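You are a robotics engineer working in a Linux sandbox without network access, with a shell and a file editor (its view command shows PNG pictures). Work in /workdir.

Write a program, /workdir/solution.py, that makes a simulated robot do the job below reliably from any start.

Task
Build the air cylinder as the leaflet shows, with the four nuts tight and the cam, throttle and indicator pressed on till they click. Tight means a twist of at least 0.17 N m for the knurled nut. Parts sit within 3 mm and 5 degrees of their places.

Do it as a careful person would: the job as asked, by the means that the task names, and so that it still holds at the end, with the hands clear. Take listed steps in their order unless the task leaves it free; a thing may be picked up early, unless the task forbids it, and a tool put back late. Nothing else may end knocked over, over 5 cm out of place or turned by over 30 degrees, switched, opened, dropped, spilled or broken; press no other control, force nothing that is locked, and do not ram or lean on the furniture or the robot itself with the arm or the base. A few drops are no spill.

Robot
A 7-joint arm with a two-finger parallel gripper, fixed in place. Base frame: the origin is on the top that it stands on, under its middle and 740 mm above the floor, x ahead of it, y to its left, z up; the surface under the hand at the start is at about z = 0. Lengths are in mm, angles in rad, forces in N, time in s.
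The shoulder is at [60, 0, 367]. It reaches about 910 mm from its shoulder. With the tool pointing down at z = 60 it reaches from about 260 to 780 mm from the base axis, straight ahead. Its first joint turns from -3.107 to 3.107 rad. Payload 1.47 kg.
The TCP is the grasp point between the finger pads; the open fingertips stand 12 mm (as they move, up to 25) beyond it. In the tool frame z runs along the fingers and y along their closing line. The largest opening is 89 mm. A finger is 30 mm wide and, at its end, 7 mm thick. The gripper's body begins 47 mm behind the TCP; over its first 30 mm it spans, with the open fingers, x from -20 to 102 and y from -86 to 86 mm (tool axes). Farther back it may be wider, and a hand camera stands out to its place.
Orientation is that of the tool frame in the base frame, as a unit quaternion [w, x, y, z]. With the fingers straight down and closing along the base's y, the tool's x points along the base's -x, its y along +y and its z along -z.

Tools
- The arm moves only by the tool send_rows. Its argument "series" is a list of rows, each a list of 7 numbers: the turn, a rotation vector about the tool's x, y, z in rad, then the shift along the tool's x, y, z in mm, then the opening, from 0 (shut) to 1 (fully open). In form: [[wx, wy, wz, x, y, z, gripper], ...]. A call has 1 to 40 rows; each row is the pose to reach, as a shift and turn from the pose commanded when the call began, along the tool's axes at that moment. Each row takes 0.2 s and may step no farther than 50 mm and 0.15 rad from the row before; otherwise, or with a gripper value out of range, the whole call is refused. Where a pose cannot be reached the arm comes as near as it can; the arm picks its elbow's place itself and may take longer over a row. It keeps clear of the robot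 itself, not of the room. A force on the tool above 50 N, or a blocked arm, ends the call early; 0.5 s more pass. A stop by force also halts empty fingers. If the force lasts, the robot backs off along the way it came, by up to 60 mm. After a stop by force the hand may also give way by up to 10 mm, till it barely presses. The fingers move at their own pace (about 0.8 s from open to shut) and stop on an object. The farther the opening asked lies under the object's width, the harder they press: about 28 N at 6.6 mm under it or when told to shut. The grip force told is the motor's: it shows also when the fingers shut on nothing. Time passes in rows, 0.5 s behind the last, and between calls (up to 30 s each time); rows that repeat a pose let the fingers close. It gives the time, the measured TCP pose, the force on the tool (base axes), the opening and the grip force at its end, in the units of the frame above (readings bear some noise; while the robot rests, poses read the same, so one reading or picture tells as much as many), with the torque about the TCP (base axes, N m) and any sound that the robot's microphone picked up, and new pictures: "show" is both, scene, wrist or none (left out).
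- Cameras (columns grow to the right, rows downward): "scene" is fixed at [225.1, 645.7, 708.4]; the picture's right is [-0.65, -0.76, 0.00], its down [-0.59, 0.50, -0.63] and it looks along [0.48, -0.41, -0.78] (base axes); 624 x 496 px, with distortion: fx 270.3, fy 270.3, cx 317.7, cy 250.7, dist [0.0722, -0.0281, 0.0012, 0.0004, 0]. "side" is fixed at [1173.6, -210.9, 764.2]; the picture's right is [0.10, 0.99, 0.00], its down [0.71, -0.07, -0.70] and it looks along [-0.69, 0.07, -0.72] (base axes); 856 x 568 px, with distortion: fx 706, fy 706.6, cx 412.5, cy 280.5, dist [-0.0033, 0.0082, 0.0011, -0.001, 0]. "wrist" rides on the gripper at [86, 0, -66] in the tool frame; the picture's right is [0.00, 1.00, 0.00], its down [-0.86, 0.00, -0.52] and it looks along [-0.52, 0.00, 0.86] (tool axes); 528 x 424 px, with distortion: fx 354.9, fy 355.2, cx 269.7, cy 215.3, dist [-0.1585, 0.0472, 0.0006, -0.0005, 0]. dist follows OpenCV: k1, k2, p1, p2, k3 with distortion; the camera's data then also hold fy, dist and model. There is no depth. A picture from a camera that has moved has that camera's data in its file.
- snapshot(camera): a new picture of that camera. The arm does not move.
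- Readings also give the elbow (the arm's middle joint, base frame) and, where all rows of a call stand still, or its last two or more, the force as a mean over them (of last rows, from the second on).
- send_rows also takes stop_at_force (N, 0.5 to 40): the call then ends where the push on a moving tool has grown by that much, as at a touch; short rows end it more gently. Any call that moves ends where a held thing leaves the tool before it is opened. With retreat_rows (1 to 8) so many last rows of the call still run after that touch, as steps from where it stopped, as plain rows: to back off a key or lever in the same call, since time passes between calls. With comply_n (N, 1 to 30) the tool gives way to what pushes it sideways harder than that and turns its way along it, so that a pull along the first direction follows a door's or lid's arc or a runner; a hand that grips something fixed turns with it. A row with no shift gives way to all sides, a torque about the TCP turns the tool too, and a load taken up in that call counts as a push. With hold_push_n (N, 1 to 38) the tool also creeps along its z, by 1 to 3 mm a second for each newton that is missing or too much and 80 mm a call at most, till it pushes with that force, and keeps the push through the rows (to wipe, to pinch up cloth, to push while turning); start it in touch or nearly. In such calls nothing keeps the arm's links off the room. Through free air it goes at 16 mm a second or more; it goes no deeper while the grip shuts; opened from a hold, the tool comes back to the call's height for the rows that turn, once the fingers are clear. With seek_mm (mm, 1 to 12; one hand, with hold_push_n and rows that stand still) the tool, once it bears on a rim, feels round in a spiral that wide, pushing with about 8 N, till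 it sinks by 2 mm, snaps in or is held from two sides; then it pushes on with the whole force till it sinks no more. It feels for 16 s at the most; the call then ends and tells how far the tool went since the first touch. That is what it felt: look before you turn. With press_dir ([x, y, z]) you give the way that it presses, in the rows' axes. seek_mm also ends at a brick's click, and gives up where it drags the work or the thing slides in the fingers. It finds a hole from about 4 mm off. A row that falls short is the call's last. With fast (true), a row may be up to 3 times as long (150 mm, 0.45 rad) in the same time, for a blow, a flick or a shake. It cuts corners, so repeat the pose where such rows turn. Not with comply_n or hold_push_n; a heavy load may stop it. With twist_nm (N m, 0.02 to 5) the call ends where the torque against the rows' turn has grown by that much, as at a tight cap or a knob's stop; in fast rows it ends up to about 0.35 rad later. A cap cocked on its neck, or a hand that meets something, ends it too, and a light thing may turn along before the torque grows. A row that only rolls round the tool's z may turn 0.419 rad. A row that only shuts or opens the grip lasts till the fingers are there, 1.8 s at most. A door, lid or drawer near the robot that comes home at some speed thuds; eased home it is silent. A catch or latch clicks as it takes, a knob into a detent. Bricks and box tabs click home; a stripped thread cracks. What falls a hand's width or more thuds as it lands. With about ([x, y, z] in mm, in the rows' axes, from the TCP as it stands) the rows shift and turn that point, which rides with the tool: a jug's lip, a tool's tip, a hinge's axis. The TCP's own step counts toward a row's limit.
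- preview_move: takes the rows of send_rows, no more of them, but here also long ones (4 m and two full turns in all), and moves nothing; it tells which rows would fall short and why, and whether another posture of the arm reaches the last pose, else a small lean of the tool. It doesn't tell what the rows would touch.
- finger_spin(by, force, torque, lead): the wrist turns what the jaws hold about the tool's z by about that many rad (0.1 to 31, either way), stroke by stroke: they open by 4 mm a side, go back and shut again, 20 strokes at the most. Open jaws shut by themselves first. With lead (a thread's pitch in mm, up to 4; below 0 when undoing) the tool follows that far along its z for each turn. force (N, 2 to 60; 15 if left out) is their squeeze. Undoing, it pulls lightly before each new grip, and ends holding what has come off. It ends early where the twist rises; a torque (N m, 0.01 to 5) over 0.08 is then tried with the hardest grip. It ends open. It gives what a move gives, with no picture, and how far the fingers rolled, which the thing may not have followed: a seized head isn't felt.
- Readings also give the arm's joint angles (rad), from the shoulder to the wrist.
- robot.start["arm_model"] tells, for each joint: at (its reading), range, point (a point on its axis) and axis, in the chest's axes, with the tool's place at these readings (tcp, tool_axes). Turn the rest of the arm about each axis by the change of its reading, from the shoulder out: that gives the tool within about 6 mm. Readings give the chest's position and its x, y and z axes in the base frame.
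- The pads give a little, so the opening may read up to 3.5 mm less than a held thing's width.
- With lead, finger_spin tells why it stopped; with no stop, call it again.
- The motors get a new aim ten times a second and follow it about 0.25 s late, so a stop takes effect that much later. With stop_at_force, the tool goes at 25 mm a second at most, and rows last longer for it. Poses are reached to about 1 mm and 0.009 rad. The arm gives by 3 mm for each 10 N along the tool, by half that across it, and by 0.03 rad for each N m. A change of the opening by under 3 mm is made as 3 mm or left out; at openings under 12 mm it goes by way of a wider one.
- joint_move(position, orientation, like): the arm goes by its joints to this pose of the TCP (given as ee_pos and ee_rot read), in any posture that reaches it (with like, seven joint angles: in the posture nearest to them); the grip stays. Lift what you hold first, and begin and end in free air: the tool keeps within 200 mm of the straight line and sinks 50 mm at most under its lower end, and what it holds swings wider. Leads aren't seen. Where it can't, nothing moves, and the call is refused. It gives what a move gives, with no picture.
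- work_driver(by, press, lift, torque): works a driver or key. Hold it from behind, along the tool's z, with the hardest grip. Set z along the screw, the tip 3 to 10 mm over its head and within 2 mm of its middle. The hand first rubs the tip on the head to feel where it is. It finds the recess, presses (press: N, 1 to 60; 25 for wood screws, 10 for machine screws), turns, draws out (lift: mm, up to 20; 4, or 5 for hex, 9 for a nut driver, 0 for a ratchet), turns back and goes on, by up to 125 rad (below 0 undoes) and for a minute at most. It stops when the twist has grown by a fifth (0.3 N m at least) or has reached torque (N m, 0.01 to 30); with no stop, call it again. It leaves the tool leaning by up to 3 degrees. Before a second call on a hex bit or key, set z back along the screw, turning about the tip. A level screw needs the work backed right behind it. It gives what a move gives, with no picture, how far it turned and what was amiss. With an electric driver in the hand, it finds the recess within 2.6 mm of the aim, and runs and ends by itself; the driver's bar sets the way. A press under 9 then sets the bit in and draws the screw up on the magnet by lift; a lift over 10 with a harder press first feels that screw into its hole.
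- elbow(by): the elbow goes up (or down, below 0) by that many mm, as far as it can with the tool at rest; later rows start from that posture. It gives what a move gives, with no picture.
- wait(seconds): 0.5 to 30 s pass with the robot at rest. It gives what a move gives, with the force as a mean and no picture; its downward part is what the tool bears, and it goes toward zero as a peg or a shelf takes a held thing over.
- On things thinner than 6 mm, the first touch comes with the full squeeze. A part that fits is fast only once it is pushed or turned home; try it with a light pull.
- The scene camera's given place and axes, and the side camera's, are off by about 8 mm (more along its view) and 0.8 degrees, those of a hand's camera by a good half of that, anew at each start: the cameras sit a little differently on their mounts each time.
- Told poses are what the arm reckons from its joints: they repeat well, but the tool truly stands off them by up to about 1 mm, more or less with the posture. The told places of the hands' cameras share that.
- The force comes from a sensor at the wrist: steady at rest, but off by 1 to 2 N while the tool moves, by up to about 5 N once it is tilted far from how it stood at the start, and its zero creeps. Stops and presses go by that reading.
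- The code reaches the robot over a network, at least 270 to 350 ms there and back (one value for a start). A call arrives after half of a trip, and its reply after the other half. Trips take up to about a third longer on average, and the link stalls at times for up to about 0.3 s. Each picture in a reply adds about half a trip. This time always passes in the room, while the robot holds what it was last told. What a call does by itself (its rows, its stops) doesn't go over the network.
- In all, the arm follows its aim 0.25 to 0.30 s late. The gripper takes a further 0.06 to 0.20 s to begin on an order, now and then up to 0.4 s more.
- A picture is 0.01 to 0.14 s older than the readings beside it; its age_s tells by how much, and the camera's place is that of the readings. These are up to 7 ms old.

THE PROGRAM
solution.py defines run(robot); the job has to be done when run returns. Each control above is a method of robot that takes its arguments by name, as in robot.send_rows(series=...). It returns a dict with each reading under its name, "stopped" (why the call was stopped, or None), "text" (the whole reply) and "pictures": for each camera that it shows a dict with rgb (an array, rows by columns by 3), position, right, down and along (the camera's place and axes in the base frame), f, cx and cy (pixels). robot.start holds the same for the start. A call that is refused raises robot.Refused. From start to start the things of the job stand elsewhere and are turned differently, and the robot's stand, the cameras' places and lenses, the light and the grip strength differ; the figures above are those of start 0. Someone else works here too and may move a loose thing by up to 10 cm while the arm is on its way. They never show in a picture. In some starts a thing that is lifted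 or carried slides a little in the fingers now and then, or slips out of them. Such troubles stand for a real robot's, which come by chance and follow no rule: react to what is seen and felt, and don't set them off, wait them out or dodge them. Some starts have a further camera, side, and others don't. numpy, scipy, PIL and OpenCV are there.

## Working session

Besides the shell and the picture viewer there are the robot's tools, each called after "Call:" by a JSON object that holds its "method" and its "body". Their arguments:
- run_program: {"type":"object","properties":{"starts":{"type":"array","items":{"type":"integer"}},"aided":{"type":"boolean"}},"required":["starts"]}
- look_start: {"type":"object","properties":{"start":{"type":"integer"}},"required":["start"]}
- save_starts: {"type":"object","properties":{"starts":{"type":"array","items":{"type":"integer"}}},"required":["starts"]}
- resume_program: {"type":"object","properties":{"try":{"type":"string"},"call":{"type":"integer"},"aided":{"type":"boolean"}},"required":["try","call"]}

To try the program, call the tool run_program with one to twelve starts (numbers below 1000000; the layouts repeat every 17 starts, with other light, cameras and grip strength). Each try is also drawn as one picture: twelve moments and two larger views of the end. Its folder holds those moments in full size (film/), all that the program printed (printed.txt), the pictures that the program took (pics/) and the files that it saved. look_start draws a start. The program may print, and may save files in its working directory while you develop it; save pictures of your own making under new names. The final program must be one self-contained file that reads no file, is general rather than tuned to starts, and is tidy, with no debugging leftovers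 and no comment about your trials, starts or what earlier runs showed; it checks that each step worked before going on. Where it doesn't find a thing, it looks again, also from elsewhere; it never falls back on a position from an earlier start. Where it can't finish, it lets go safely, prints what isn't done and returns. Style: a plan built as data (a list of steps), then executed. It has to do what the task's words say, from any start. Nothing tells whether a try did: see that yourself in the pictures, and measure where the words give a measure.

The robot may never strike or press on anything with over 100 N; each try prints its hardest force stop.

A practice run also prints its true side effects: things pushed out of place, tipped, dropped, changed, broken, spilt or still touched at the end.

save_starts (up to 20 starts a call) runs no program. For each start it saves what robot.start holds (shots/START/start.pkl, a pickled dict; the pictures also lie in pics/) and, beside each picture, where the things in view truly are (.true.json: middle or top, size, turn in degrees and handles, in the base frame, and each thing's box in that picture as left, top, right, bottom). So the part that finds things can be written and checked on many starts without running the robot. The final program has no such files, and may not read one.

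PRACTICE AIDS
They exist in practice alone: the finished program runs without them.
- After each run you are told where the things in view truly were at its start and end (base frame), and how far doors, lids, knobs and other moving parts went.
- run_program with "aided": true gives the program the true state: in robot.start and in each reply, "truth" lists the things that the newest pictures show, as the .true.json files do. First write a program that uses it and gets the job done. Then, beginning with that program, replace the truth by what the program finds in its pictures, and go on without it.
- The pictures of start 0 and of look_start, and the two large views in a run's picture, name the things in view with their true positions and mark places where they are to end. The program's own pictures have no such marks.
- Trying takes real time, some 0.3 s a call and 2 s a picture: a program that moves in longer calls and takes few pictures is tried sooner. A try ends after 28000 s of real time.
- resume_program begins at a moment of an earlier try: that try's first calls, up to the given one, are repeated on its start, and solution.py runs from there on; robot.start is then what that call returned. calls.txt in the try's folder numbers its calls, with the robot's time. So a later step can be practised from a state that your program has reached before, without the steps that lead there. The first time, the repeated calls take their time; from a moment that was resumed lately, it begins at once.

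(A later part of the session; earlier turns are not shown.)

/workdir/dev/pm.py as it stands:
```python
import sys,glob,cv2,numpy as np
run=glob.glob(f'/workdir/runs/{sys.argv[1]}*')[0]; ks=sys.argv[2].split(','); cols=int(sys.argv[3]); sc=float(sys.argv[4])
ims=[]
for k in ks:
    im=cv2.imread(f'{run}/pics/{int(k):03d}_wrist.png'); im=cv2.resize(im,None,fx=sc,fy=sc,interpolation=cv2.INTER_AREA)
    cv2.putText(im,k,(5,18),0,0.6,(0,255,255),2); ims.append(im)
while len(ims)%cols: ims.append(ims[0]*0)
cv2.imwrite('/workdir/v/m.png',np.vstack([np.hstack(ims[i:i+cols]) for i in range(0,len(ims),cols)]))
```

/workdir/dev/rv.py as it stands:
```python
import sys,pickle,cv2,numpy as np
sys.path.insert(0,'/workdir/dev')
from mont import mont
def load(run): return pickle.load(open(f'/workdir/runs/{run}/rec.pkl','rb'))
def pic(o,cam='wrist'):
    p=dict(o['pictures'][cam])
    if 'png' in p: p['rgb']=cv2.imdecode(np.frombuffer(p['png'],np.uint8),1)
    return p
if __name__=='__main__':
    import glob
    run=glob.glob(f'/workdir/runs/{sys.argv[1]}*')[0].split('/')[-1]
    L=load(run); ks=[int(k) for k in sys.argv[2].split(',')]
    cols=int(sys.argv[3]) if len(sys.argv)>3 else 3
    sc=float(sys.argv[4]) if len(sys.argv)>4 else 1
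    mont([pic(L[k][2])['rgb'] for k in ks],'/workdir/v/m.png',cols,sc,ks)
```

```bash
cd /workdir; cat src/p6_plan.py
```

```text
# ---------------------------------------------------------------- planning moves

PAD_DEPTH = 12          # how far behind the fingertips a part is held, where there is room
PAD_EDGES = [(10, 6), (-10, 6)]     # where it is held that stands close beside something: aside, and how deep
SPARE_OPENING = 16
MAX_ROLL = 2.85         # of the hand's yaw from its azimuth
MAX_RECLINE = 0.8       # of the upper arm, which has a post behind it
MAX_DROP = 3.5          # from which a part may be let go where the fingers meet the table first
TOPPLE = 0.3            # how far a part that stood on its head may be left to tip onto its side
MAX_DEAD_ENDS = 60      # resting poses that are tried and lead nowhere
PITCHES = np.radians(np.arange(-45, 91, 7.5))


@dataclass(frozen=True)
class Ease:
    """How awkward a move may be."""
    elbow: float            # the least bends of the posture
    wrist: float            # well below zero the wrist has flipped over
    odd_grips: bool = False  # by a part's ends, or with the edges of the pads
    grasps: int = 12        # that are thought through


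EASY, STRAINED = Ease(0.75, -0.55), Ease(0.52, -2, True, 80)
EASES = (EASY, Ease(0.52, -0.55), Ease(0.52, -0.55, True, 40), STRAINED)


@dataclass(frozen=True)
class Move:
    """One handling of a part: the hand comes down to entry, takes the part at pick and lets it go at place."""
    pick: np.ndarray
    entry: np.ndarray
    width: float
    opening: float
    held: np.ndarray        # the part's pose in the tool's frame
    place: np.ndarray = None
    final: bool = False

    def points(self, kind):
        """Points on the hand and on the part in it, also for when that has slid down by a fifth of its height."""
        corners = apply(self.held, kind.shape.corners)
        return np.vstack([hand_points(self.width), corners, corners + UP * kind.height / 5])


def way_in(pick, points):
    """The pose from which the hand gets to pick past the stand's plate, or None."""
    low, high = (PLATE.boxes[0] + (-5, 5)).T
    for back in (0, 25, 50):
        entry = pick @ frame((0, 0, -back))
        way = [blend(pick, entry, k / 4) for k in range(4)] + [raised(entry, rise) for rise in range(0, 110, 12)]
        swept = np.vstack([apply(pose, points) for pose in way])
        if not ((swept > low) & (swept < high)).all(1).any():
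            return entry
    return None


def endwise(held):
    """Whether a part is held by its two ends."""
    return abs(held[1, 2]) > 0.9


def centred(held):
    """A part's pose in the tool's frame once the jaws have lined it up between them."""
    if endwise(held):
        return held
    station = held[:3, 3] + held[:3, 2] * ((18 * UP - held[:3, 3]) @ held[:3, 2])
    axis = unit(held[:3, 2] * (1, 0, 1))
    foot = station * (1, 0, 1) - axis * ((station - held[:3, 3]) @ held[:3, 2])
    return frame(foot, np.column_stack([np.cross((0, 1, 0), axis), (0, 1, 0), axis]))


def placing(held, foot, yaw, lean=0.0):
    """The hand's pose that brings the held part's foot to a place, its axis leaning towards yaw."""
    hand = hand_pose((0, 0, 0), yaw, wrap(math.atan2(held[0, 2], -held[2, 2]) - lean))
    return shifted(hand, foot - (hand @ held)[:3, 3])


class Planner:
    """Finds grasps, places and routes that the arm can reach without touching anything."""

    def __init__(self, arm, table):
        self.arm, self.table, self.kinematics = arm, table, arm.kinematics
        self.ease = EASY

    def posture(self, pose, terrain, joints=None, ease=None):
        """The joint angles at a pose, if it is in reach with the forearm clear."""
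        joints = self.kinematics.solve(pose, joints)
        if joints is None or abs(joints[4]) > 2.3 or joints[5] < (ease or self.ease).wrist:
            return None
        return joints if terrain.depth(self.kinematics.forearm(joints)) < -5 else None

    def at_ease(self, plan, lack):
        """What a way of planning gives at the greatest ease at which it gives anything."""
        for ease in EASES:
            self.ease = ease
            found = plan()
            self.ease = EASY
            if found is not None:
                note("ease", ease) if ease is not EASY else None  # DEV
                return found
        raise Trouble(f"there is {lack}")

    def reachable(self, pose, terrain):
        """Whether the hand can come down to a pose from above."""
        low = self.posture(pose, terrain) if abs(self.kinematics.polar(pose)[3]) < MAX_ROLL else None
        high = None if low is None else self.posture(raised(pose, 80), terrain, low)
        return high is not None and min(low[3], high[3]) > self.ease.elbow and low[1] > -MAX_RECLINE

    def trace(self, poses, joints, terrain, ease):
        """The joint angles after passing through poses, or None if the arm cannot follow them."""
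        for pose in poses:
            before, joints = joints, self.posture(pose, terrain, joints, ease)
            if joints is None or np.abs(joints - before).max() > 0.7:
                return None
        return joints

    def course(self, stations, points, floor, step, terrain):
        """Poses that swing from station to station, no higher than it takes to clear the terrain."""
        def spaced(knots, length, angle):
            r, azimuth, z, roll, pitch = np.diff(knots, axis=0).T
            way = np.sqrt(r ** 2 + z ** 2 + (azimuth * np.maximum(knots[1:, 0], knots[:-1, 0])) ** 2)
            ends = np.r_[0, np.cumsum(np.maximum(way / length, np.hypot(azimuth + roll, pitch) / angle) + 1e-6)]
            at = np.linspace(0, ends[-1], math.ceil(ends[-1]) + 1)
            return np.column_stack([np.interp(at, ends, column) for column in knots.T])

        knots = [stations[0]]
        for a, b in itertools.pairwise(stations):
            leg = spaced(np.array([a, b]) * (1, 1, 0, 1, 1), 15, 0.08)
            leg[-1, 2] = b[2]
            knots.extend(leg[1:])
        knots = np.array(knots)
        heights = []
        for knot in knots:
            there = apply(self.kinematics.from_polar(knot), points)
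            heights.append(knot[2] + max(terrain.depth(there) + 15, floor - there[:, 2].min(), 0))
        far = np.abs(np.subtract.outer(range(len(knots)), range(len(knots))))
        knots[:, 2] = np.max(np.array(heights) - 25 * np.maximum(far - 1, 0), axis=1)
        return [self.kinematics.from_polar(knot) for knot in spaced(np.vstack([stations[0], knots]), step, 0.13)[1:]]

    def route(self, start, joints, goal, points, carried=None, eases=(EASY, STRAINED)):
        """Poses from start to goal or to above it, and the joint angles at the end, or None if these are in doubt."""
        terrain = Terrain(self.table.solids(without=carried), 18)
        floor, step = (25, 18) if carried else (145, 40)
        first, last = self.kinematics.polar(start), self.kinematics.polar(goal)
        out, back = (np.array([np.clip(r, 450, 560), azimuth, max(z, 260), roll, 0])
                     for r, azimuth, z, roll, _ in (first, last))
        for ease, between in itertools.product(eases, ([], [out], [back], [out, back])):
            poses = self.course([first, *between, last], points, floor, step, terrain)
            end = self.trace(poses, joints, terrain, ease)
            if end is not None:
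                break
        return poses, end

    def viewpoint(self, target, distance, roll, pitch):
        """A route to where the camera looks at a point, as near this distance, roll and pitch as can be."""
        terrain = Terrain(self.table.solids(), 18)
        azimuth = heading(target - self.kinematics.shoulder)
        options = list(itertools.product((1, 1.35, 1.7), np.linspace(-2.7, 2.7, 19), (-0.25, 0, 0.2, 0.4, 0.6, 0.85)))
        options.sort(key=lambda one: 7 * one[0] + abs(one[1] - roll) + 3 * abs(one[2] - pitch))
        for far, turn, lean in options:
            hand = hand_pose((0, 0, 0), azimuth + turn, lean)
            pose = shifted(hand, target - apply(hand @ TOLD_MOUNT, UP * distance * far))
            if terrain.depth(apply(pose, EMPTY_HAND)) < -15 and self.reachable(pose, terrain):
                poses, end = self.route(self.arm.aim, self.arm.joints, pose, EMPTY_HAND)
                if end is not None:
                    return poses
        return None

    def utmost_roll(self, wanted):
        """How near to a roll the hand can turn on the spot, before a joint's end or the room stops the arm."""
        terrain, joints = Terrain(self.table.fixtures, 15), self.arm.joints
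        radius, azimuth, height, reached, pitch = self.kinematics.polar(self.arm.aim)
        for roll in np.linspace(reached, wanted, 25)[1:]:
            pose = self.kinematics.from_polar((radius, azimuth, height, roll, pitch))
            joints = self.posture(pose, terrain, joints, STRAINED)
            if joints is None or terrain.depth(apply(pose, EMPTY_HAND)) > 0:
                break
            reached = roll
        return reached

    def pressing(self, top):
        """The pose at which the tips of the shut fingers stand on a point of the assembly."""
        terrain = Terrain(self.table.solids(), 4)
        azimuth = heading(top - self.kinematics.shoulder)
        hands = [hand_pose((0, 0, 0), azimuth + roll, pitch)
                 for pitch in (0, -0.12, 0.12) for roll in sorted(np.arange(-2.6, 2.7, 0.2), key=abs)]
        poses = [shifted(hand, top - apply(hand, UP * fingertips(0))) for hand in hands]
        poses = [pose for pose in poses if terrain.depth(apply(raised(pose, 4), hand_points(0))) < 0]
        return self.at_ease(lambda: next((pose for pose in poses if self.reachable(pose, terrain)), None),
                            "no room to press")

    def arrival(self, start, joints, stops, points, carried=None):
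        """The joint angles after a route and the way down through stops, or None if the arm cannot get there."""
        eases = [EASY, STRAINED] if self.ease is STRAINED else [EASY]
        poses, end = self.route(start, joints, raised(stops[0], 30), points, carried, eases)
        if end is None:
            return None
        down = [blend(poses[-1], stops[0], k / 4) for k in range(1, 4)] + stops
        return self.trace(down, end, Terrain(self.table.solids(without=carried), 14), self.ease)

    def grasp(self, part, grip, yaw, pitch, skew, pad, terrain):
        """The grasp with this attitude, as deep as the terrain allows or at a point of the pads; None without room."""
        along = part.kind.height * abs(math.sin(skew))
        opening = min(round(grip.width + SPARE_OPENING + along), MAX_GAP)
        aside, depth = pad or (0, PAD_DEPTH)
        tip = fingertips(grip.width)
        hand = hand_pose((0, 0, 0), yaw + skew, pitch)
        middle = apply(hand, (aside, 0, tip - depth))
        corner = apply(hand, (-15 * np.clip(pitch / 0.3, -1, 1), 0, tip))
        inward = middle - corner
        station = apply(part.pose, UP * grip.station)
        for contact in [0] if pad else np.arange(inward[2], 4.5, -1.0):
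            pick = shifted(hand, station - (middle if pad else corner + inward * contact / inward[2]))
            short = terrain.depth(apply(pick, hand_points(opening, grip.width))) + 1.5
            if short <= 0:
                entry = way_in(pick, hand_points(opening, grip.width))
                lined_up = frame(station) @ planar(0, 0, skew) @ frame(-station) @ part.pose
                return None if entry is None else Move(pick, entry, grip.width, opening, inverse(pick) @ lined_up)
            if contact - short < 4.5:
                break
        return None

    def attitudes(self, part, final):
        """The grips, yaws, pitches, skews and points of the pads that a part may be taken with, the plainest first."""
        kind, azimuth, square = part.kind, self.kinematics.polar(part.pose)[1], part.kind.shape.boxes.size
        along, any_way = heading(part.pose[:3, 2]), [(azimuth + roll, 0) for roll in np.linspace(-2.7, 2.7, 19)]
        if part.lying:
            skews = [0] if final or square else [0, 0.3, -0.3, 0.6, -0.6]
            ways = list(itertools.product((along, along + math.pi), skews))
        elif square:
            ways = [(heading(part.pose[:3, 0]) + k * QUARTER, 0) for k in range(4)]
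        else:
            ways = any_way
        if final and kind.tips is not None:
            grip = Grip(kind.tips + 5, kind.grips[0].width)
            ways.sort(key=lambda way: abs(wrap(way[0] - azimuth)))
            return [(grip, yaw, 0, 0, (0, 5)) for yaw, _ in ways if tilt_of(part.pose) < 0.2]
        holds = list(itertools.product(enumerate(kind.grips), ways))
        if square and tilt_of(part.pose) < 0.2:  # its last grip is by the round boss
            holds += [((3, kind.grips[-1]), way) for way in any_way]
        odd = self.ease.odd_grips and not (final or square)
        if odd and abs(part.pose[2, 2]) < 0.3 and kind.height < 75:
            holds += [((6, Grip(kind.height / 2, kind.height)), (along + turn, 0)) for turn in (QUARTER, -QUARTER)]
        best_pitch, options = 1.0 if part.lying and final else 0.0, []
        for ((rank, grip), (yaw, skew)), pitch in itertools.product(holds, PITCHES):
            cost = abs(pitch - best_pitch) + 0.25 * abs(wrap(yaw - azimuth)) + 2 * abs(skew) + 0.4 * rank
            options.append((cost, grip, yaw, pitch, skew, None))
            if odd and abs(pitch) < 0.6:
                options += [(cost + 3, grip, yaw, pitch, skew, pad) for pad in PAD_EDGES]
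        return [option[1:] for option in sorted(options, key=lambda option: option[0])]

    def grasps(self, part, final, terrain):
        """The grasps of a part for which there is room, but for those that have failed."""
        for attitude in self.attitudes(part, final):
            move = self.grasp(part, *attitude, terrain)
            if move and not any(alike(move.pick, pick) for pick in part.failed):
                yield move

    def seatings(self, part, move, step):
        """The poses from which the hand can set the held part in its place."""
        base = self.table.base
        foot = apply(base, (*step.at, step.release))
        if part.kind.tips is None:
            terrain = Terrain(self.table.solids(without=part), 2)
            yaws = heading(-base[:3, 1]) + np.array(sorted(np.arange(-12, 12) * math.pi / 12, key=abs))
        else:  # the upright hand passes between the rods
            terrain = Terrain(self.table.solids(without=part, assembly=False), 5)
            azimuth = self.kinematics.polar(base)[1]
            yaws = sorted(heading(base[:3, 0]) + np.arange(4) * QUARTER, key=lambda yaw: abs(wrap(yaw - azimuth)))
        for yaw in yaws:
            place = placing(move.held, foot, yaw)
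            points = apply(place, hand_points(move.width + 8, move.width))
            if terrain.depth(points) < 0 and self.reachable(place, terrain):
                yield place

    def free_spots(self, part):
        """Clear places well within reach, the nearest to the part and the base first."""
        terrain = Terrain(self.table.solids(without=part), 62)
        spots = np.array([self.kinematics.shoulder + radius * toward(azimuth)
                          for radius in range(380, 690, 30) for azimuth in np.arange(-1.5, 1.5, 0.06)])
        spots = [spot for spot in spots[terrain.height(spots) == 0] if self.table.inside(spot) > 75]
        spots.sort(key=lambda spot: apart(spot, part.middle) + 0.5 * apart(spot, self.table.base[:3, 3]))
        chosen = []
        for spot in spots:
            if all(apart(spot, other) > 55 for other in chosen):
                chosen.append(spot)
        return chosen[:10]

    def restings(self, part, move, tilt, spots):
        """The poses from which the hand can leave the held part on the table at a tilt."""
        points, ways = hand_points(move.opening, move.width), []
        if endwise(move.held):
            there = hand_pose((0, 0, 0), 0) @ move.held
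            hands = [hand_pose(rested(part.kind, there)[:3, 3] - there[:3, 3], 0)] if 0 < tilt < math.pi else []
        else:
            toppling = [tilt + TOPPLE] if 0 < tilt < math.pi and part.upended else []
            hands = [placing(move.held, part.kind.resting((0, 0, 0), 0, lean)[:3, 3], 0, lean)
                     for lean in {side * angle for angle in [tilt, *toppling] for side in (1, -1)}]
        for hand in hands:
            drop = max(1.5 - apply(hand, points)[:, 2].min(), 0)
            if drop < MAX_DROP:
                ways.append(raised(hand, drop))
        terrain = Terrain(self.table.solids(without=part), 8) if ways else None
        for spot, roll, hand in itertools.product(spots, sorted(np.arange(-2.5, 2.6, 0.5), key=abs), ways):
            place = planar(*spot[:2], heading(spot - self.kinematics.shoulder) + roll) @ hand
            if terrain.depth(apply(place, points)) < -1 and self.reachable(place, terrain):
                yield place

    def moves(self, part, step, tilt):
        """For each grasp in reach, the poses that bring the part to its place or, given a tilt, to a free spot."""
        terrain, final = Terrain(self.table.solids(plate=False), 3), tilt is None
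        spots, known = None if final else self.free_spots(part), {}
        for move in self.grasps(part, final, terrain):
            hold = tuple(move.held[[0, 2], 2:].round(1).ravel())
            if hold not in known:
                known[hold] = self.seatings(part, move, step) if final else self.restings(part, move, tilt, spots)
            known[hold], places, trial = itertools.tee(known[hold], 3)
            if (next(trial, None) is not None and self.reachable(move.entry, terrain)
                    and self.posture(move.pick, terrain) is not None):
                yield replace(move, final=final), places

    def best_move(self, part, step, stages, start, joints):
        """A move to the earliest stage that can be reached and from which an earlier one can; None if there is none."""
        dead_ends = [part.pose, *part.rests]

        def leads_on(pose, place, joints, earlier):
            if len(dead_ends) > MAX_DEAD_ENDS or any(alike(pose, other) for other in dead_ends):
                return False
            before, part.pose = part.pose, pose
            onward = self.best_move(part, step, earlier, place, joints)
            part.pose = before
            dead_ends.append(pose)
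            return onward is not None

        for k, tilt in enumerate(stages):
            for move, places in itertools.islice(self.moves(part, step, tilt), self.ease.grasps):
                at_pick = self.arrival(start, joints, [move.entry, move.pick], EMPTY_HAND)
                for place in itertools.islice(places, 0 if at_pick is None else 40 if tilt else 5):
                    at_place = self.arrival(move.entry, at_pick, [place], move.points(part.kind), part)
                    if at_place is not None and (
                            move.final or leads_on(rested(part.kind, place @ move.held), place, at_place, stages[:k])):
                        return replace(move, place=place)
        return None

    def next_move(self, part, step):
        """The best move towards a part's place: straight there, else stood upright or laid down to be taken anew."""
        lying = math.radians(part.kind.tilts[-1])
        stages = [None] + [0.0] * (part.kind.tips is not None) + [lying] + [math.pi] * part.upended
        try:
            return self.at_ease(lambda: self.best_move(part, step, stages, self.arm.aim, self.arm.joints),
                                f"no way to take the {part.name}")
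        except Trouble:
            part.failed.clear()
            part.lost = True
            raise
```

```bash
cd /workdir; cat src/p7_look.py
```

```text
# ---------------------------------------------------------------- looking

LOOKOUTS = [(420, 0, 480), (560, 0, 450), (340, 0, 560)]    # places of the hand for a look all round
SIDES = [(2.1, 0), (0.6, -0.25), (0, 0.4), (-0.6, -0.25), (-2.1, 0)]    # rolls and pitches for a look from all sides
AROUND = [(0, 0.4), (1.8, 0.2), (-1.8, 0.2)]    # the same for a look at where a thing was
PERCHES = (7.6, 27.8, 100, 114, 126)    # levels of the assembly on which a fallen part may lie
SEEN_THROUGH = ("barrel", "spring")
SURE = 0.78             # the merit of a sighting that leaves no doubt
GONE = 0.35             # the coverage under which a thing has left its place
BETTER = 0.25           # by how much a fit has to beat the one that was expected


class Lookout:
    """Takes the camera to where it has to look, and keeps what is known of the table true to the pictures."""

    def __init__(self, arm, table, planner):
        self.arm, self.table, self.planner = arm, table, planner

    def views_of(self, target, distance, attitudes):
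        """Pictures of a point from those of the attitudes (roll, pitch) that the camera can get near to."""
        for roll, pitch in attitudes:
            route = self.planner.viewpoint(target, distance, roll, pitch)
            if route:
                if not self.arm.follow(route, MAX_GAP):
                    raise Trouble("the camera did not get to its viewpoint")
                yield self.arm.look()

    def survey(self):
        """Look all round, find what stands still, calibrate the camera on the base and take stock of the parts."""
        far = []
        for place in LOOKOUTS:
            self.arm.go(hand_pose(place, 0), 40)
            for yaw in np.linspace(-2.7, 2.7, 7):
                self.arm.go(hand_pose(place, yaw, -0.12), 40)
                far.append(self.arm.look())
            if self.find_fixtures(far):
                break
        else:
            raise Trouble("the base and the leaflet are not to be seen")
        close = list(self.views_of(apply(self.table.base, (0, -15, 65)), 230, SIDES))
        self.calibrate(far, close)
        self.take_stock(far + close)

    def find_fixtures(self, views):
        """Find the table's edges, the leaflet, the wall and the base. True if all of them showed."""
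        table, outline = self.table, find_outline(views)
        leaflet = None if outline is None else find_leaflet(views, outline)
        bases = [found for view in views for found in bases_in(view)]
        match, base = max(bases, key=lambda one: one[0], default=(0, None))
        note("fixtures", match)  # DEV
        if leaflet is None or match < 0.45:
            return False
        table.outline, table.base = outline, flat(base)
        table.fixtures = [(PEDESTAL, np.eye(4)), (LEAFLET, leaflet), (WALL, wall_behind(leaflet, outline))]
        return True

    def calibrate(self, far, close):
        """Fit the camera's mount and the pose of the base to the pictures of the base from all sides."""
        camera, base = self.arm.camera, self.table.base
        sightings = [(view, inverse(view.pose) @ pose) for view in close
                     for match, pose in bases_in(view, base)[:1] if match > 0.45]
        if len(sightings) < 2:
            raise Trouble("the base is not where it seemed to be")
        marks = np.array([(0, 0, 30), (30, 30, 120), (-30, -30, 120), (30, -60, 40), (-50, 50, 0)])
        spread = np.array([5, 5, 8, 0.002, 0.002, 0.002, 20, 20, 0.1])

        def misses(x):
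            mount, there = TOLD_MOUNT @ twist(x[:6]), apply(base @ planar(*x[6:]), marks)
            offsets = [apply(view.tool @ mount @ seen, marks) - there for view, seen in sightings]
            return np.r_[np.ravel(offsets), x / spread]

        def adopt(x):
            camera.mount, self.table.base = TOLD_MOUNT @ twist(x[:6]), base @ planar(*x[6:])
            return [(view, BASE, self.table.base) for view in far + close]

        found = fit(adopt, least_squares(misses, np.zeros(9), loss="soft_l1").x, spread, (5, 3, 2, 1.5))
        adopt(found.x)
        note("calib", len(sightings), found)  # DEV
        if found.match < 0.35:
            raise Trouble("the pictures of the base do not agree")

    def take_stock(self, views):
        """Find the loose things, and go looking for those that these pictures do not show."""
        table = self.table
        table.loose = []
        for name, kind in KINDS.items():
            found = find(name, views, table.solids(), self.is_possible, kind.tilts[:1])
            note("stock", name, [(thing.middle.round(), np.round(thing.info, 2)) for thing in found[:kind.count + 1]])  # DEV
            table.loose += (found + [Thing(name, table.base, lost=True) for _ in range(kind.count)])[:kind.count]
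        for thing in table.loose:
            if thing.lost:
                self.search(thing, views)

    def is_possible(self, thing):
        """Whether a thing could rest there: on the table, or on the assembly."""
        if thing.level < 1:
            return self.table.inside(thing.middle) > 0
        return apart(thing.middle, apply(self.table.base, (0, -15, 0))) < 85

    def candidates(self, part, views, near=None):
        """The things of a part's kind that the pictures show, however they lie."""
        def fits(thing):
            return self.is_possible(thing) and (near is None or np.linalg.norm(thing.middle - near) < 60)

        by_base = apart(part.middle, self.table.base[:3, 3]) < 200
        perches = [level for level in PERCHES if by_base and level < part.middle[2]]
        return find(part.name, views, self.table.solids(), fits, part.kind.tilts, [0, *perches])

    def coverage(self, view, thing, pose):
        """How well a loose thing at a pose covers the patch of its colours in a picture; None if it is hidden."""
        return overlap(view, view.clear_of(self.table.solids(without=thing), thing.level), thing.kind, pose)

    def watching(self, views):
        """Hands pictures on, and marks as lost the things that they show to have left their places."""
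        for view in views:
            for thing in self.table.loose:
                share = None if thing.lost else self.coverage(view, thing, thing.pose)
                thing.lost |= share is not None and share < GONE
            yield view

    def sightings(self, part, views):
        """The things of a part's kind that show in these pictures and again from close by."""
        examined = []
        for view in views:
            for guess in self.candidates(part, [view])[:2]:
                if sum(apart(guess.middle, spot) < 25 for spot in examined) < 2:
                    examined.append(guess.middle)
                    roll = 1.2 * (len(examined) % 2) - 0.6
                    close = list(self.views_of(guess.middle, 240, [(roll - 0.9, 0), (roll + 0.9, 0.2)]))
                    found = close and self.candidates(part, [*close, view], guess.middle)
                    note("examined", part.name, guess.middle, guess.info, [(one.middle, round(tilt_of(one.pose), 2), one.info) for one in found])  # DEV
                    yield from found[:1]

    def pursue(self, part, views):
        """Go through pictures till a lost part is surely seen, or else settle for its best sighting."""
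        best = None
        for thing in self.sightings(part, views):
            if best is None or thing.merit > best.merit:
                best = thing
            if best.merit > SURE:
                break
        if best:
            part.pose, part.lost = best.pose, False

    def search(self, part, views):
        """Look for a lost part in these pictures, about where it last was, then all over the table.

        Things that it has knocked away on its way are followed, too.
        """
        table, last = self.table, part.middle * (1, 1, 0)
        others = [thing for thing in table.loose if not thing.lost]
        grid = np.array([(x, y, 0) for x in range(200, 900, 190) for y in range(-800, 900, 190)])
        grid = [spot for spot in grid[Terrain(table.fixtures, 1).height(grid) < 60] if table.inside(spot) > -30]
        grid.sort(key=lambda spot: apart(spot, last))
        tour = (self.views_of(spot, 420, [(roll, 0.3)]) for roll in (0, 2.4) for spot in grid)
        self.pursue(part, self.watching(itertools.chain(views, self.views_of(last, 380, AROUND), *tour)))
        for thing in others:
            if thing.lost:
                note("knocked", thing.name, thing.middle)  # DEV
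                self.pursue(thing, self.views_of(thing.middle, 380, AROUND))
                thing.lost = False

    def locate(self, name):
        """The loose part of a kind to be taken next: one that is lost, else the nearest to the base."""
        part = min((thing for thing in self.table.loose if thing.name == name),
                   key=lambda thing: (not thing.lost, apart(thing.middle, self.table.base[:3, 3])))
        if part.lost:
            self.search(part, [self.arm.look()])
        if part.lost:
            raise Trouble(f"the {name} is nowhere to be seen")
        return part

    def is_hidden(self, view, part):
        """Whether another thing stands between the camera and a part."""
        return any(shape.hides(apply(inverse(pose), view.pose[:3, 3]), apply(inverse(pose), [part.middle]), 1)[0]
                   for shape, pose in self.table.solids(without=part))

    def spot(self, part, close):
        """Correct a part's pose from where the hand is now. False if the picture does not show it about there."""
        view, kind = self.arm.look(), part.kind
        if close and self.is_hidden(view, part):  # then the fingers have to tell
            note("hidden", part.name)  # DEV
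            return True

        def fits(thing):
            turned_over = thing.pose[:3, 2] @ part.pose[:3, 2] < -0.9  # which only a close picture can tell
            return apart(thing.middle, part.middle) < 15 and (close or not turned_over)

        def rated(start, handicap):
            pose, match = refine(kind, start, [view], 2.0 if close else 3.0)
            share = self.coverage(view, part, pose)
            merit = match + (0.6 if share is None else share)
            return merit - handicap, match > MIN_MATCH / 2 and merit > MIN_MATCH + MIN_OVERLAP, pose

        clear = view.clear_of(self.table.solids(without=part), part.level)
        others = [rated(pose, BETTER) for pose in guesses(view, clear, part.name, kind.tilts, part.level, fits)]
        _, seen, pose = max([rated(part.pose, 0), *others], key=lambda one: one[0])
        note("spot", part.name, Thing(part.name, pose).middle - part.middle, round(tilt_of(pose) - tilt_of(part.pose), 2), round(_, 2), seen)  # DEV
        part.pose, part.lost = pose if seen else part.pose, not seen
        return seen

    def track_base(self, view, held=()):
        """Correct the pose of the base, which stands loose, from a close view. False if it is not about there."""
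        base, built = self.table.base, self.table.built
        shown = [(BASE, np.eye(4))] + [(CAP, step.seat) for step in built if step.name == "cap"]
        found = fit(lambda x: [(view, shape, base @ planar(*x) @ pose) for shape, pose in shown],
                    (0, 0, 0), (1, 1, 0.003), (5, 3, 2, 1.5), [*self.table.assembly(base)[1:], *held])
        note("base", found)  # DEV
        if found.count > 60 and found.match > 0.35:
            self.table.base = base @ planar(*found.x)
        return found.count <= 60 or found.match > 0.25

    def refind_base(self):
        """Look at the base from farther off, and follow it to where it stands now."""
        table = self.table
        for view in self.views_of(apply(table.base, (0, -15, 50)), 330, SIDES[1:] + SIDES[:1]):
            sightings = bases_in(view, table.base, table.assembly(np.eye(4))[1:])
            note("refind", [(round(match, 2), (inverse(table.base) @ pose)[:3, 3]) for match, pose in sightings[:2]])  # DEV
            if sightings and sightings[0][0] > 0.45:
                table.base = flat(sightings[0][1])
                self.track_base(view)
                return
        raise Trouble("the base is not to be seen")

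    def track_held(self, view, kind, move):
        """The pose of the held part in the tool's frame, for it may have slid in the fingers."""
        there = view.tool @ move.held
        pivot = hand_pose(apply(view.tool, UP * (fingertips(move.width) - 6)), yaw_and_pitch(view.tool)[0])

        def slid(x):
            return pivot @ frame(x[:3], (0, x[3], 0)) @ inverse(pivot) @ there

        def fitted(drop, spread):
            return fit(lambda x: [(view, kind.shape, slid(x))], (0, 0, drop, 0), spread, (5, 3, 2, 1.5))

        still = fitted(0, (0.4, 0.5, 0.4, 0.015))
        moved = max((fitted(drop, (0.15, 0.5, 4, 0.05)) for drop in range(0, max(kind.height // 4, 8) + 1, 4)),
                    key=lambda one: one.match - 0.015 * min(abs(one.x[2]), 12))
        shift = np.linalg.norm(view.outline(kind.shape, slid(moved.x)) - view.outline(kind.shape, there), axis=1).mean()
        note("held", still, moved, round(shift, 1))  # DEV
        if moved.match > max(still.match + 0.2, MIN_MATCH) and shift > 3.5:
            return inverse(view.tool) @ slid(moved.x)
        return inverse(view.tool) @ slid(still.x * (0, still.match > MIN_MATCH, 0, 0))

    def is_seated(self, step, views, least, lifts=(0,)):
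        """Whether the edges of a step's part show where it belongs, or by a lift above it, in one of the pictures."""
        shape = KINDS[step.name].shape
        others = [other for other in self.table.built if other.name not in SEEN_THROUGH and other is not step]
        for view in views:
            self.track_base(view)
            base = self.table.base
            hiding = [(BASE, base)] + [(KINDS[other.name].shape, base @ other.seat) for other in others]
            for lift in lifts:
                found = fit(lambda x: [(view, shape, shifted(base @ step.seat, x))],
                            (0, 0, lift), (0.7, 0.7, 1.5), (3, 2, 1.5), hiding)
                note("seated", step.name, found)  # DEV
                if found.count > 20 and found.match > least:
                    return True
        return False

    def views_of_seat(self, step):
        return self.views_of(apply(self.table.base @ step.seat, UP * KINDS[step.name].height), 220, SIDES[1:4])
```

```bash
cd /workdir; cat src/p8_job.py; ls dev
```

```text
# ---------------------------------------------------------------- the job

HOME = np.array([580, 0, 400])  # a place in free air
TRIES = 8               # of one step
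HANDLINGS = 7           # how often a part is reached for in one try
MAX_SLIDE = 14          # of a part in the fingers; after more it is put back and taken anew
NUT_TIPS = 124.5        # the height of the fingertips round a nut
NUT_OPENING = 26.5      # that lets the fingers swing past the cap's boss
NUT_SWING = 2.6         # of the hand, either way from its azimuth
NUT_STROKES, NUT_ROUNDS = 40, 4
NUT_GIVE = 0.35         # a nut that turns farther than this till it meets the cap was loose
SEATED = 0.13           # the twist at which a nut has met the cap
TIGHT = (0.25, 0.21)    # the twist aimed at, and the one that does where the pads slip first; 0.17 is asked for


class Job:
    """The actions that the plan is made of. Each checks its own outcome and raises Trouble if that is amiss."""

    def __init__(self, robot):
        self.arm = Arm(robot)
        self.table = Table()
        self.planner = Planner(self.arm, self.table)
        self.lookout = Lookout(self.arm, self.table, self.planner)
        self.part = self.move = None    # what the hand holds, and how
        self.gap = 0                    # of the fingers when they took it

    # ---- moving

    def check(self, arrived=True):
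        """After a move: the part is still held as it was taken, and the arm got where it should."""
        arm, part = self.arm, self.part
        if part and ("left the tool" in arm.stopped or arm.gap < 2):
            part.pose, part.lost, self.part = arm.pose @ self.move.held, True, None
            raise Trouble(f"the {part.name} slipped out")
        if part and arm.gap < self.gap - 2:
            self.gap = arm.gap
            raise Trouble(f"the {part.name} hangs by a thinner end")
        if not arrived or "blocked" in arm.stopped:
            raise Trouble(f"the arm did not get there: {arm.stopped or 'it fell short'}")

    def check_hold(self, view):
        """Follow the held part where it has slid a little in the fingers."""
        before = self.move.held
        self.move = replace(self.move, held=self.lookout.track_held(view, self.part.kind, self.move))
        if np.linalg.norm((self.move.held - before)[:3, 3]) > MAX_SLIDE:
            raise Trouble(f"the {self.part.name} has slid in the fingers")

    def travel(self, goal, opening=None):
        """Go to a pose, or as near above it as is clear of things."""
        points = self.move.points(self.part.kind) if self.part else EMPTY_HAND
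        poses, _ = self.planner.route(self.arm.aim, self.arm.joints, goal, points, self.part)
        self.check(self.arm.follow(poses, opening))

    def feel(self, goal, force=5, step=5.0):
        """Go gently towards a pose. True if nothing was touched on the way."""
        free = self.arm.go(goal, step, rest=1, stop_at_force=force)
        self.check()
        return free

    def rise(self):
        """Lift the hand straight up till its fingers are above all that stands near."""
        depth = Terrain(self.table.solids(), 10).depth(apply(self.arm.aim, EMPTY_HAND))
        self.arm.go(raised(self.arm.aim, np.clip(depth + 15, 20, 120)), 12)
        self.check(not self.arm.stopped)

    def settle(self):
        """Bring the arm from any posture to the middle of the table, with the camera outwards and the elbow up."""
        arm = self.arm
        _, azimuth, height, roll, _ = arm.kinematics.polar(arm.aim)
        roll = min((roll + k * math.tau for k in (-1, 0, 1)), key=lambda turn: abs(turn + arm.joints[6]))
        arm.go(raised(arm.aim, HOME[2] - height), opening=MAX_GAP)
        start = arm.aim[:3, 3]
        arm.follow([hand_pose(start + (HOME - start) * share, (azimuth + roll) * (1 - share))
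                    for share in np.linspace(0, 1, 31)[1:]])
        arm.unfold(hand_pose(HOME, 0))

    def straighten(self):
        """Bring the elbow back up where it has drifted aside, as it does in the course of many moves."""
        arm, home = self.arm, hand_pose(HOME, 0)
        plain = arm.kinematics.solve(arm.aim)
        if plain is None or np.abs(plain - arm.joints).max() > 0.7:
            arm.follow(self.planner.route(arm.aim, arm.joints, home, EMPTY_HAND)[0])
            self.check(not arm.stopped and arm.pose[2, 3] > HOME[2] - 120)
            arm.unfold(home)

    # ---- handling

    def take(self, part, move):
        """Pick a part up. False if that did not come off, so that it has to be planned anew."""
        arm, planned = self.arm, part.pose
        part.failed.append(move.pick)
        self.travel(raised(move.entry, 60), MAX_GAP)
        if not self.lookout.spot(part, close=False):
            return False
        change = part.pose @ inverse(planned)
        if not alike(change @ move.pick, move.pick, 6, 0.15):
            part.failed.pop()
            return False
        move = replace(move, pick=change @ move.pick, entry=change @ move.entry)
        arm.jaws(move.opening)
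        part.lost = not (self.feel(move.entry) and (alike(move.entry, move.pick) or self.feel(move.pick)))
        if not part.lost and self.lookout.spot(part, close=True) and self.lift(part, move):
            return True
        note("not taken", arm.stopped, arm.gap)  # DEV
        arm.go(arm.aim @ inverse(move.pick) @ move.entry, 10)
        self.rise()
        return False

    def lift(self, part, move):
        """Shut the fingers on a part and lift it. False if it is not between them as planned, or does not come free."""
        arm = self.arm
        held = centred(inverse(arm.pose) @ part.pose) @ inverse(centred(move.held)) @ move.held
        if not alike(held, move.held, 8, 0.3):
            return False
        arm.jaws(0)
        note("H", held[:3, 3], move.held[:3, 3], arm.gap)  # DEV
        if abs(arm.gap - move.width + 1) < 3.5:
            self.part, self.move, self.gap = part, replace(move, held=held), arm.gap
            if self.feel(raised(move.pick, 8), 12):
                self.check(arm.go(raised(move.entry, 22), 8))
                self.check_hold(arm.look())
                return True
        self.part, part.lost = None, True
        arm.jaws(move.opening)
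        return False

    def put_down(self, place):
        """Leave the held part on the table."""
        self.travel(raised(place, 20))
        if self.feel(raised(place, 5)):
            self.feel(raised(place, -2.5), 3, 1.5)
        part, self.part = self.part, None
        part.pose = rested(part.kind, self.arm.pose @ self.move.held)
        part.rests.append(part.pose)
        self.arm.jaws(self.move.opening)
        self.rise()

    def insert(self, step):
        """Lower the held part into its place, feeling round for the way in where it catches."""
        arm, table = self.arm, self.table
        yaw = yaw_and_pitch(self.move.place)[0] - heading(table.base[:3, 0])

        def at(height):
            return placing(self.move.held, apply(table.base, (*step.at, height)), heading(table.base[:3, 0]) + yaw)

        def level():
            return (arm.pose @ self.move.held)[2, 3]

        def astray():
            return apart((arm.pose @ self.move.held)[:3, 3], apply(table.base, (*step.at, 0)))

        self.travel(at(step.entry + 20))
        for width in (3, 5, 6):
            self.feel(at(step.entry + 9))
            view = arm.look()
            self.check_hold(view)
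            if not self.lookout.track_base(view, [(self.part.kind.shape, view.tool @ self.move.held)]):
                raise Trouble("the base is not where it was")
            if level() > step.entry + 15:
                raise Trouble(f"the {step.name} meets something on its way in")
            if self.feel(at(step.entry + 2.5), 5, 4):
                self.feel(at(step.release - 2), 3.5, 2)
            note("probe", apply(inverse(table.base), (arm.pose @ self.move.held)[:3, 3]), arm.force)  # DEV
            if level() > step.release + 1.8:
                self.feel(at(step.release - 2), 7, 1.2)
                note("push", apply(inverse(table.base), (arm.pose @ self.move.held)[:3, 3]), arm.force)  # DEV
            if level() > step.release + 1.8:
                arm.seek(width, 8)
                note("seek", apply(inverse(table.base), (arm.pose @ self.move.held)[:3, 3]), arm.force, arm.stopped)  # DEV
                self.check()
            if level() < step.release + 1.8 and astray() < width + 1.5:
                return
            self.check(arm.go(raised(arm.aim, step.entry + 12 - level()), 5))
        raise Trouble(f"the {step.name} does not go in")

    def bring(self, step):
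        """Take a step's part, by way of the table where one grasp does not do, and lower it into its place."""
        for _ in range(HANDLINGS):
            part = self.lookout.locate(step.name)
            self.straighten()
            move = self.planner.next_move(part, step)
            note("move", step.name, self.arm.kinematics.polar(move.pick), self.arm.kinematics.polar(move.place), move.final)  # DEV
            if not self.take(part, move):
                continue
            if move.final:
                self.insert(step)
                self.part = None
                self.table.build(part, step)
                return
            self.put_down(move.place)
        raise Trouble(f"the {step.name} cannot be taken up rightly")

    def let_go(self, spare):
        self.arm.jaws(self.arm.gap + spare)
        self.rise()

    def confirm(self, step):
        """See that a step's part sits in its place."""
        views = itertools.chain([self.arm.look()], self.lookout.views_of_seat(step))
        if not self.lookout.is_seated(step, views, 0.36):
            self.table.unbuild(step)
            raise Trouble(f"the {step.name} is not in its place")

    # ---- nuts

    def round_nut(self, rod, roll):
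        """The hand's pose round a nut that is on its rod."""
        middle = apply(self.table.base, (*rod, NUT_TIPS + fingertips(KINDS["nut"].grips[0].width)))
        return hand_pose(middle, heading(middle - self.arm.kinematics.shoulder) + roll)

    def reach_nut(self, rod):
        """Bring the open fingers round a nut, at the sides where there is most room. Gives the hand's roll."""
        outward = heading(apply(self.table.base, (*rod, 0)) - self.table.base[:3, 3])
        roll = (outward - self.arm.kinematics.polar(self.table.base)[1] + 0.5 + QUARTER) % math.pi - QUARTER
        self.travel(raised(self.round_nut(rod, roll), 25), NUT_OPENING + 6)
        self.lookout.track_base(self.arm.look())
        if not self.feel(self.round_nut(rod, roll)):
            raise Trouble("the hand does not get round the nut")
        return roll

    def run_down(self, rod, most, rolls, speed):
        """Turn the nut between the fingers in strokes between two rolls of the hand, till it meets the cap.

        Tells how far it went, which is most at the most.
        """
        arm, turned = self.arm, 0.0
        for _ in range(NUT_STROKES):
            before = arm.kinematics.polar(arm.aim)[3]
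            arm.jaws(0)
            if abs(arm.gap - KINDS["nut"].grips[0].width + 1) > 3.5:
                raise Trouble("there is no nut between the fingers")
            free = arm.roll(min(before - self.planner.utmost_roll(rolls[1]), most - turned), speed, twist_nm=SEATED)
            after = arm.kinematics.polar(arm.aim)[3]
            turned += before - after
            astray = (arm.pose - self.round_nut(rod, after))[:3, 3] * (1, 1, 0)
            if np.linalg.norm(astray) > 1.5:  # the rod has drawn the hand aside, so the base has shifted
                self.table.base = shifted(self.table.base, astray)
            note("stroke", round(turned, 2), astray, arm.force, arm.gap, arm.joints, arm.stopped[:40])  # DEV
            if "torque grew" in arm.stopped or turned > most - 0.1:
                return turned
            back = self.planner.utmost_roll(rolls[0])
            self.check(free and arm.roll(after - back, opening=NUT_OPENING))
            arm.go(self.round_nut(rod, back), 3)
        raise Trouble("the nut does not come down")

    def tighten_nut(self, rod):
        """Turn a nut till it bears the full twist. True if it does and was no longer loose."""
        roll = self.reach_nut(rod)
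        turned = self.run_down(rod, 12, (roll, roll - 1), 0.1)
        if turned > NUT_GIVE:
            self.arm.jaws(NUT_OPENING)
            self.arm.go(self.round_nut(rod, roll))
        tight = any(self.arm.twist_home(torque) for torque in TIGHT)
        note("twist", rod, turned, self.arm.stopped, self.arm.gap)  # DEV
        self.rise()
        return tight and turned < NUT_GIVE

    # ---- the actions of the plan

    def survey(self, step):
        self.settle()
        self.lookout.survey()

    def set_in(self, step):
        if step not in self.table.built:
            self.bring(step)
            self.let_go(12)
        self.confirm(step)

    def screw_on(self, step):
        if step in self.table.built:
            self.reach_nut(step.at)
        else:
            self.bring(step)
        self.run_down(step.at, step.turn, (NUT_SWING, -NUT_SWING), 0.4)
        self.let_go(5)
        self.confirm(step)

    def tighten(self, step):
        """Tighten the nuts crosswise, so that the cap stays level, till a further round finds them all tight."""
        self.straighten()
        for number in range(NUT_ROUNDS):
            held = [self.tighten_nut(rod) for rod in RODS]
            if number and all(held):
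                return
        raise Trouble("the nuts do not stay tight")

    def press_on(self, step):
        """Set a part in and press it home with the shut fingers, till it clicks."""
        arm = self.arm
        if step not in self.table.built:
            self.bring(step)
            self.let_go(12)
        self.confirm(step)
        touch = self.planner.pressing(apply(self.table.base @ step.seat, UP * KINDS[step.name].height))
        self.travel(raised(touch, 15), 0)
        if self.feel(raised(touch, -4), 4, 2):
            self.table.unbuild(step)
            raise Trouble(f"the {step.name} is not in its place")
        note("touch", arm.pose[2, 3] - touch[2, 3], arm.force)  # DEV
        for force in (28, 36):
            arm.go(raised(arm.aim, -22), 1, stop_at_force=force)
            note("pressed", arm.pose[2, 3] - touch[2, 3], arm.force, arm.clicks)  # DEV
            arm.go(raised(touch, 2), 3)
            if arm.clicks:
                break
        self.rise()
        if not arm.clicks:
            raise Trouble(f"the {step.name} does not click")
        self.confirm(step)

    def stand_back(self, step):
        """Move the hand clear, and see that the parts that show from outside are still in their places."""
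        views = list(self.lookout.views_of(apply(self.table.base, (0, -15, 100)), 280, SIDES[::2]))
        self.check(self.arm.go(raised(self.arm.aim, 40)))
        outside = [done for done in self.table.built if done.home > 90 or done.at in PORTS]
        missing = [done.name for done in outside if not self.lookout.is_seated(done, views, 0.3)]
        if missing:
            raise Trouble(f"not seen in place: {', '.join(missing)}")

    # ---- trouble

    def clear_hand(self):
        """Put back what the hand holds, and lift the hand clear."""
        if self.part:
            self.put_down(raised(self.move.entry, self.move.pick[2, 3] - self.move.entry[2, 3]))
        else:
            self.let_go(8)

    def recover(self, step):
        """Clear the hand, make sure of the base, and see whether a lost part has fallen into its place."""
        table = self.table
        self.clear_hand()
        if step.action is Job.survey:
            return
        self.straighten()
        self.lookout.refind_base()
        for part in table.loose:
            if part.lost and part.name == step.name and apart(part.middle, (table.base @ step.seat)[:3, 3]) < 30:
                if self.lookout.is_seated(step, self.lookout.views_of_seat(step), 0.5, (0, 3, 6)):
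                    table.build(part, step)
                    return

    def perform(self, step):
        """Do a step, trying again after trouble. Gives None once it is done, else what went wrong last."""
        trouble, self.arm.clicks = None, 0
        for _ in range(TRIES):
            try:
                if trouble:
                    print(f"Trying '{step}' again: {trouble}.")
                    self.recover(step)
                step.action(self, step)
                return None
            except Trouble as error:
                trouble = error
                note("TROUBLE", trouble)  # DEV
        return trouble


# ---------------------------------------------------------------- the plan

@dataclass(frozen=True)
class Step:
    """One thing to do. Places are in the frame of the base, and heights are those of the part's foot."""
    action: object
    name: str
    at: tuple = AXIS
    entry: float = 0        # where the part first meets the assembly
    release: float = 0      # where the hand has done lowering it
    home: float = 0
    turn: float = 0         # how far a nut is run down at the most
    needed: bool = True     # by the steps that follow

    @property
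    def seat(self):
        return planar(*self.at, 0, self.home)

    def __str__(self):
        return f"{self.action.__name__.replace('_', ' ')}: {self.name}"


PLAN = [
    Step(Job.survey, "table"),
    Step(Job.set_in, "barrel", AXIS, 35, 30, 30),
    Step(Job.set_in, "piston", AXIS, 100, 35, 35),
    Step(Job.set_in, "sleeve", AXIS, 163, 97, 51),
    Step(Job.set_in, "spring", AXIS, 163, 78, 51),
    Step(Job.set_in, "cap", AXIS, 163, 95, 95),
    # The first nut stops just short of the cap, which it would tip if it bore on it alone.
    Step(Job.screw_on, "nut", RODS[0], ROD_TOP, 120, 114, turn=35.5),
    *(Step(Job.screw_on, "nut", rod, ROD_TOP, 120, 114, turn=50) for rod in RODS[1:]),
    Step(Job.tighten, "nuts"),
    Step(Job.set_in, "bush", AXIS, 163, 116, 116),
    Step(Job.press_on, "cam", AXIS, 163, 154, 153, needed=False),
    Step(Job.press_on, "throttle", THROTTLE_PORT, PORT_TOP, 37, 32, needed=False),
    Step(Job.press_on, "indicator", INDICATOR_PORT, PORT_TOP, 37, 32, needed=False),
    Step(Job.stand_back, "cylinder"),
]


def run(robot):
    job, undone = Job(robot), list(PLAN)
    for step in PLAN:
        trouble = job.perform(step)
        note("DONE", str(step), trouble)  # DEV
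        if trouble is None:
            undone.remove(step)
            continue
        print(f"Gave up on '{step}': {trouble}.")
        for _ in range(2):
            with contextlib.suppress(Trouble):
                job.clear_hand()
        if step.needed:
            break
    print("Not done: " + "; ".join(map(str, undone)) if undone else "The air cylinder is built.")
c1_geom.py
c2_shape.py
c4_arm.py
cases.py
col.py
col2.py
col3.py
crops.py
data.py
dj.py
dump.py
e1.py
e2.py
e3.py
e4.py
e5.py
e6.py
e7.py
e8.py
e9.py
ed.py
exp1.py
exp2.py
g1.npy
g1.py
g2.npy
g2.py
g3.py
h_rec.py
ikfit.py
lib0.py
mont.py
pm.py
replay.py
replay_old.py
rv.py
scan.py
stub.py
t1.py
t10.py
t11.py
t12.py
t13.py
t14.py
t2.py
t20.py
t21.py
t22.py
t23.py
t24.py
t25.py
t26.py
t27.py
t28.py
t29.py
t3.py
t30.py
t31.py
t32.py
t33.py
t4.py
t40.py
t41.py
t42.py
t43.py
t44.py
t45.py
t46.py
t47.py
t48.py
t5.py
t50.py
t51.py
t52.py
t53.py
t54.py
t55.py
t56.py
t57.py
t58.py
t59.py
t6.py
t60.py
t61.py
t62.py
t63.py
t64.py
t65.py
t66.py
t7.py
t8.py
t9.py
tmc.py
tplan.py
tplan2.py
x_drop.py
x_lib.py
x_res.py
x_slide.py
x_vis.py
```

```bash
cd /workdir; cat dev/replay.py dev/h_rec.py dev/stub.py dev/ed.py; head -30 runs/032_start300/calls.txt | cut -c1-250; cat runs/032_start300/pics/008_wrist.json; python dev/pm.py 032_start300 8,10,13,15,18,20,23,28,30,33,35,38 4 0.7
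```

```text
"""Replay a recorded run with the program that made it; hooks may be set on the module before go()."""
import sys,glob,os,types,textwrap,re,time
sys.path.insert(0,'/workdir/dev')
from rv import load,pic,mont
import numpy as np
class End(BaseException): pass
class Fake:
    class Refused(Exception): pass
    def __init__(s,L,upto=None): s.L=L; s.start=L[0][2]; s.n=0; s.t=0; s.t0=time.time(); s.c0=0; s.upto=upto or len(L)-1; s.log=L
    def __getattr__(s,name):
        def call(**kw):
            if s.n>=s.upto: raise End()
            s.n+=1; was,kw0,o=s.L[s.n]; assert was==name,(s.n,was,name)
            if isinstance(o,str): raise s.Refused(o)
            if o.get('pictures'): o=dict(o,pictures={c:pic(o,c) for c in o['pictures']})
            if name=='snapshot': s.truth=o.get('truth')
            s.t=o.get('t',s.t); return o
        return call
def module(run):
    run=glob.glob(f'/workdir/runs/{run}*')[0].split('/')[-1]
    m=types.ModuleType('sol'); sys.modules['sol']=m; exec(compile(open(f'/workdir/runs/{run}/solution.py').read(),'sol','exec'),m.__dict__); m.RUN=run
    return m
def method(m,file,name):
    s=open('/workdir/src/'+file).read(); i=s.index(f'    def {name}('); j=re.search(r'\n(    def |    # -|\S)',s[i+10:]); d={}
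    exec(textwrap.dedent(s[i:i+10+j.start()] if j else s[i:]),m.__dict__,d); return d[name]
def go(m,upto=None):
    m.ROBOT=Fake(load(m.RUN),upto)
    try: m._run(m.ROBOT)
    except End: pass


# ---- development harness
import pickle as _pk, time as _tm, traceback as _tb
REPLAY = None
LIMIT_S, LIMIT_CALLS = 3000, 1200
class Watchdog(BaseException): pass
class Rec:
    def __init__(s, robot):
        s._r = robot; s.Refused = robot.Refused; s.start = robot.start; s.old = []; s.t0 = _tm.time(); s.n = 0; s.t = 0
        if REPLAY:
            old = _pk.load(open(f'/workdir/runs/{REPLAY[0]}/rec.pkl', 'rb')); k = 0
            for e in old:
                if isinstance(e[2], dict):
                    for p in e[2].get('pictures', {}).values():
                        if 'png' in p: p['rgb'] = cv2.imdecode(np.frombuffer(p['png'], np.uint8), 1)
                s.old.append(e)
                if len(s.old) > 1 and isinstance(e[2], dict): k += 1
                if k == REPLAY[1]: break
            s.start = s.old.pop(0)[2]
        s.log = [('start', {}, s.start)]
    def __getattr__(s, name):
        def call(**kw):
            if _tm.time() - s.t0 > LIMIT_S or s.n > LIMIT_CALLS: raise Watchdog()
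            if s.old:
                was, kw0, o = s.old.pop(0)
                assert was == name, f'replay differs at {s.n + 1}: {was} vs {name}'
                if isinstance(o, str):
                    s.log.append((name, kw0, o)); raise s.Refused(o)
                kw = kw0
            else:
                try: o = getattr(s._r, name)(**kw)
                except s.Refused as e:
                    s.log.append((name, kw, 'REFUSED ' + str(e))); raise
            s.n += 1; s.t = o.get('t', s.t); s.log.append((name, kw, o)); return o
        return call
    def save(s):
        for _, _, o in s.log:
            if isinstance(o, dict):
                for p in o.get('pictures', {}).values():
                    if not isinstance(p['rgb'], bytes): p['png'] = p.get('png') or cv2.imencode('.png', p['rgb'])[1].tobytes(); p['rgb'] = b''
        _pk.dump(s.log, open('rec.pkl', 'wb'))
np.set_printoptions(precision=2, suppress=True, linewidth=200)

ROBOT=None; NOTES=[]
def note(tag,*a):
    R=ROBOT; NOTES.append(f'[{R.n} t={R.t:.0f} rt={_tm.time()-R.t0:.0f} cpu={_tm.process_time()-R.c0:.0f}] '+' '.join(map(str,(tag,*a))))
    if tag in('TROUBLE',): print(NOTES[-1][:160])
def tname(t): return t['name'].split()[-1]
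def lasttruth():
    return next((e[2].get('truth',[]) for e in ROBOT.log[::-1] if isinstance(e[2],dict) and e[0]=='snapshot'),[])
_run=run
def run(robot):
    global ROBOT
    ROBOT=Rec(robot); ROBOT.c0=_tm.process_time()
    try: _run(ROBOT)
    except BaseException: _tb.print_exc(); NOTES.append(_tb.format_exc())
    open('notes.txt','w').write('\n'.join(NOTES)+'\n'); print(f'calls {ROBOT.n} t {ROBOT.t:.0f} rt {_tm.time()-ROBOT.t0:.0f}')
    ROBOT.save()
def edit(path,*pairs):
    path='/workdir/'+path; s=open(path).read()
    for a,b in pairs:
        assert s.count(a)==1,(s.count(a),a)
        s=s.replace(a,b)
    open(path,'w').write(s)
def between(path,a,b,new):
    path='/workdir/'+path; s=open(path).read(); assert s.count(a)==1,(s.count(a),a)
    i=s.index(a); j=s.index(b,i+1) if b else len(s)
    open(path,'w').write(s[:i]+new+s[j:])
1 1.5 s send_rows
2 8.3 s send_rows
3 9.5 s joint_move
4 11.5 s send_rows
5 16.9 s send_rows
6 17.2 s snapshot
7 19.8 s send_rows
8 20.1 s snapshot
9 22.6 s send_rows
10 22.9 s snapshot
11 25.5 s send_rows
12 25.7 s snapshot
13 28.3 s send_rows
14 28.6 s snapshot
15 31.1 s send_rows
16 31.4 s snapshot
17 34.0 s send_rows
18 34.3 s snapshot
19 41.3 s send_rows
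20 46.7 s send_rows
21 47.0 s snapshot
22 49.6 s send_rows
23 49.9 s snapshot
24 52.4 s send_rows
25 52.7 s snapshot
26 55.4 s send_rows
27 55.6 s snapshot
28 58.2 s send_rows
29 58.5 s snapshot
30 61.1 s send_rows
{"position": [336.6, -38.2, 536.1], "right": [-0.4203, 0.9074, -0.0045], "down": [0.7163, 0.3349, 0.6122], "along": [0.557, 0.254, -0.7908], "f": 354.9, "cx": 269.7, "cy": 215.3, "fy": 355.2, "dist": [-0.1585, 0.0472, 0.0006, -0.0005, 0], "model": "radial", "age_s": 0.027}
```

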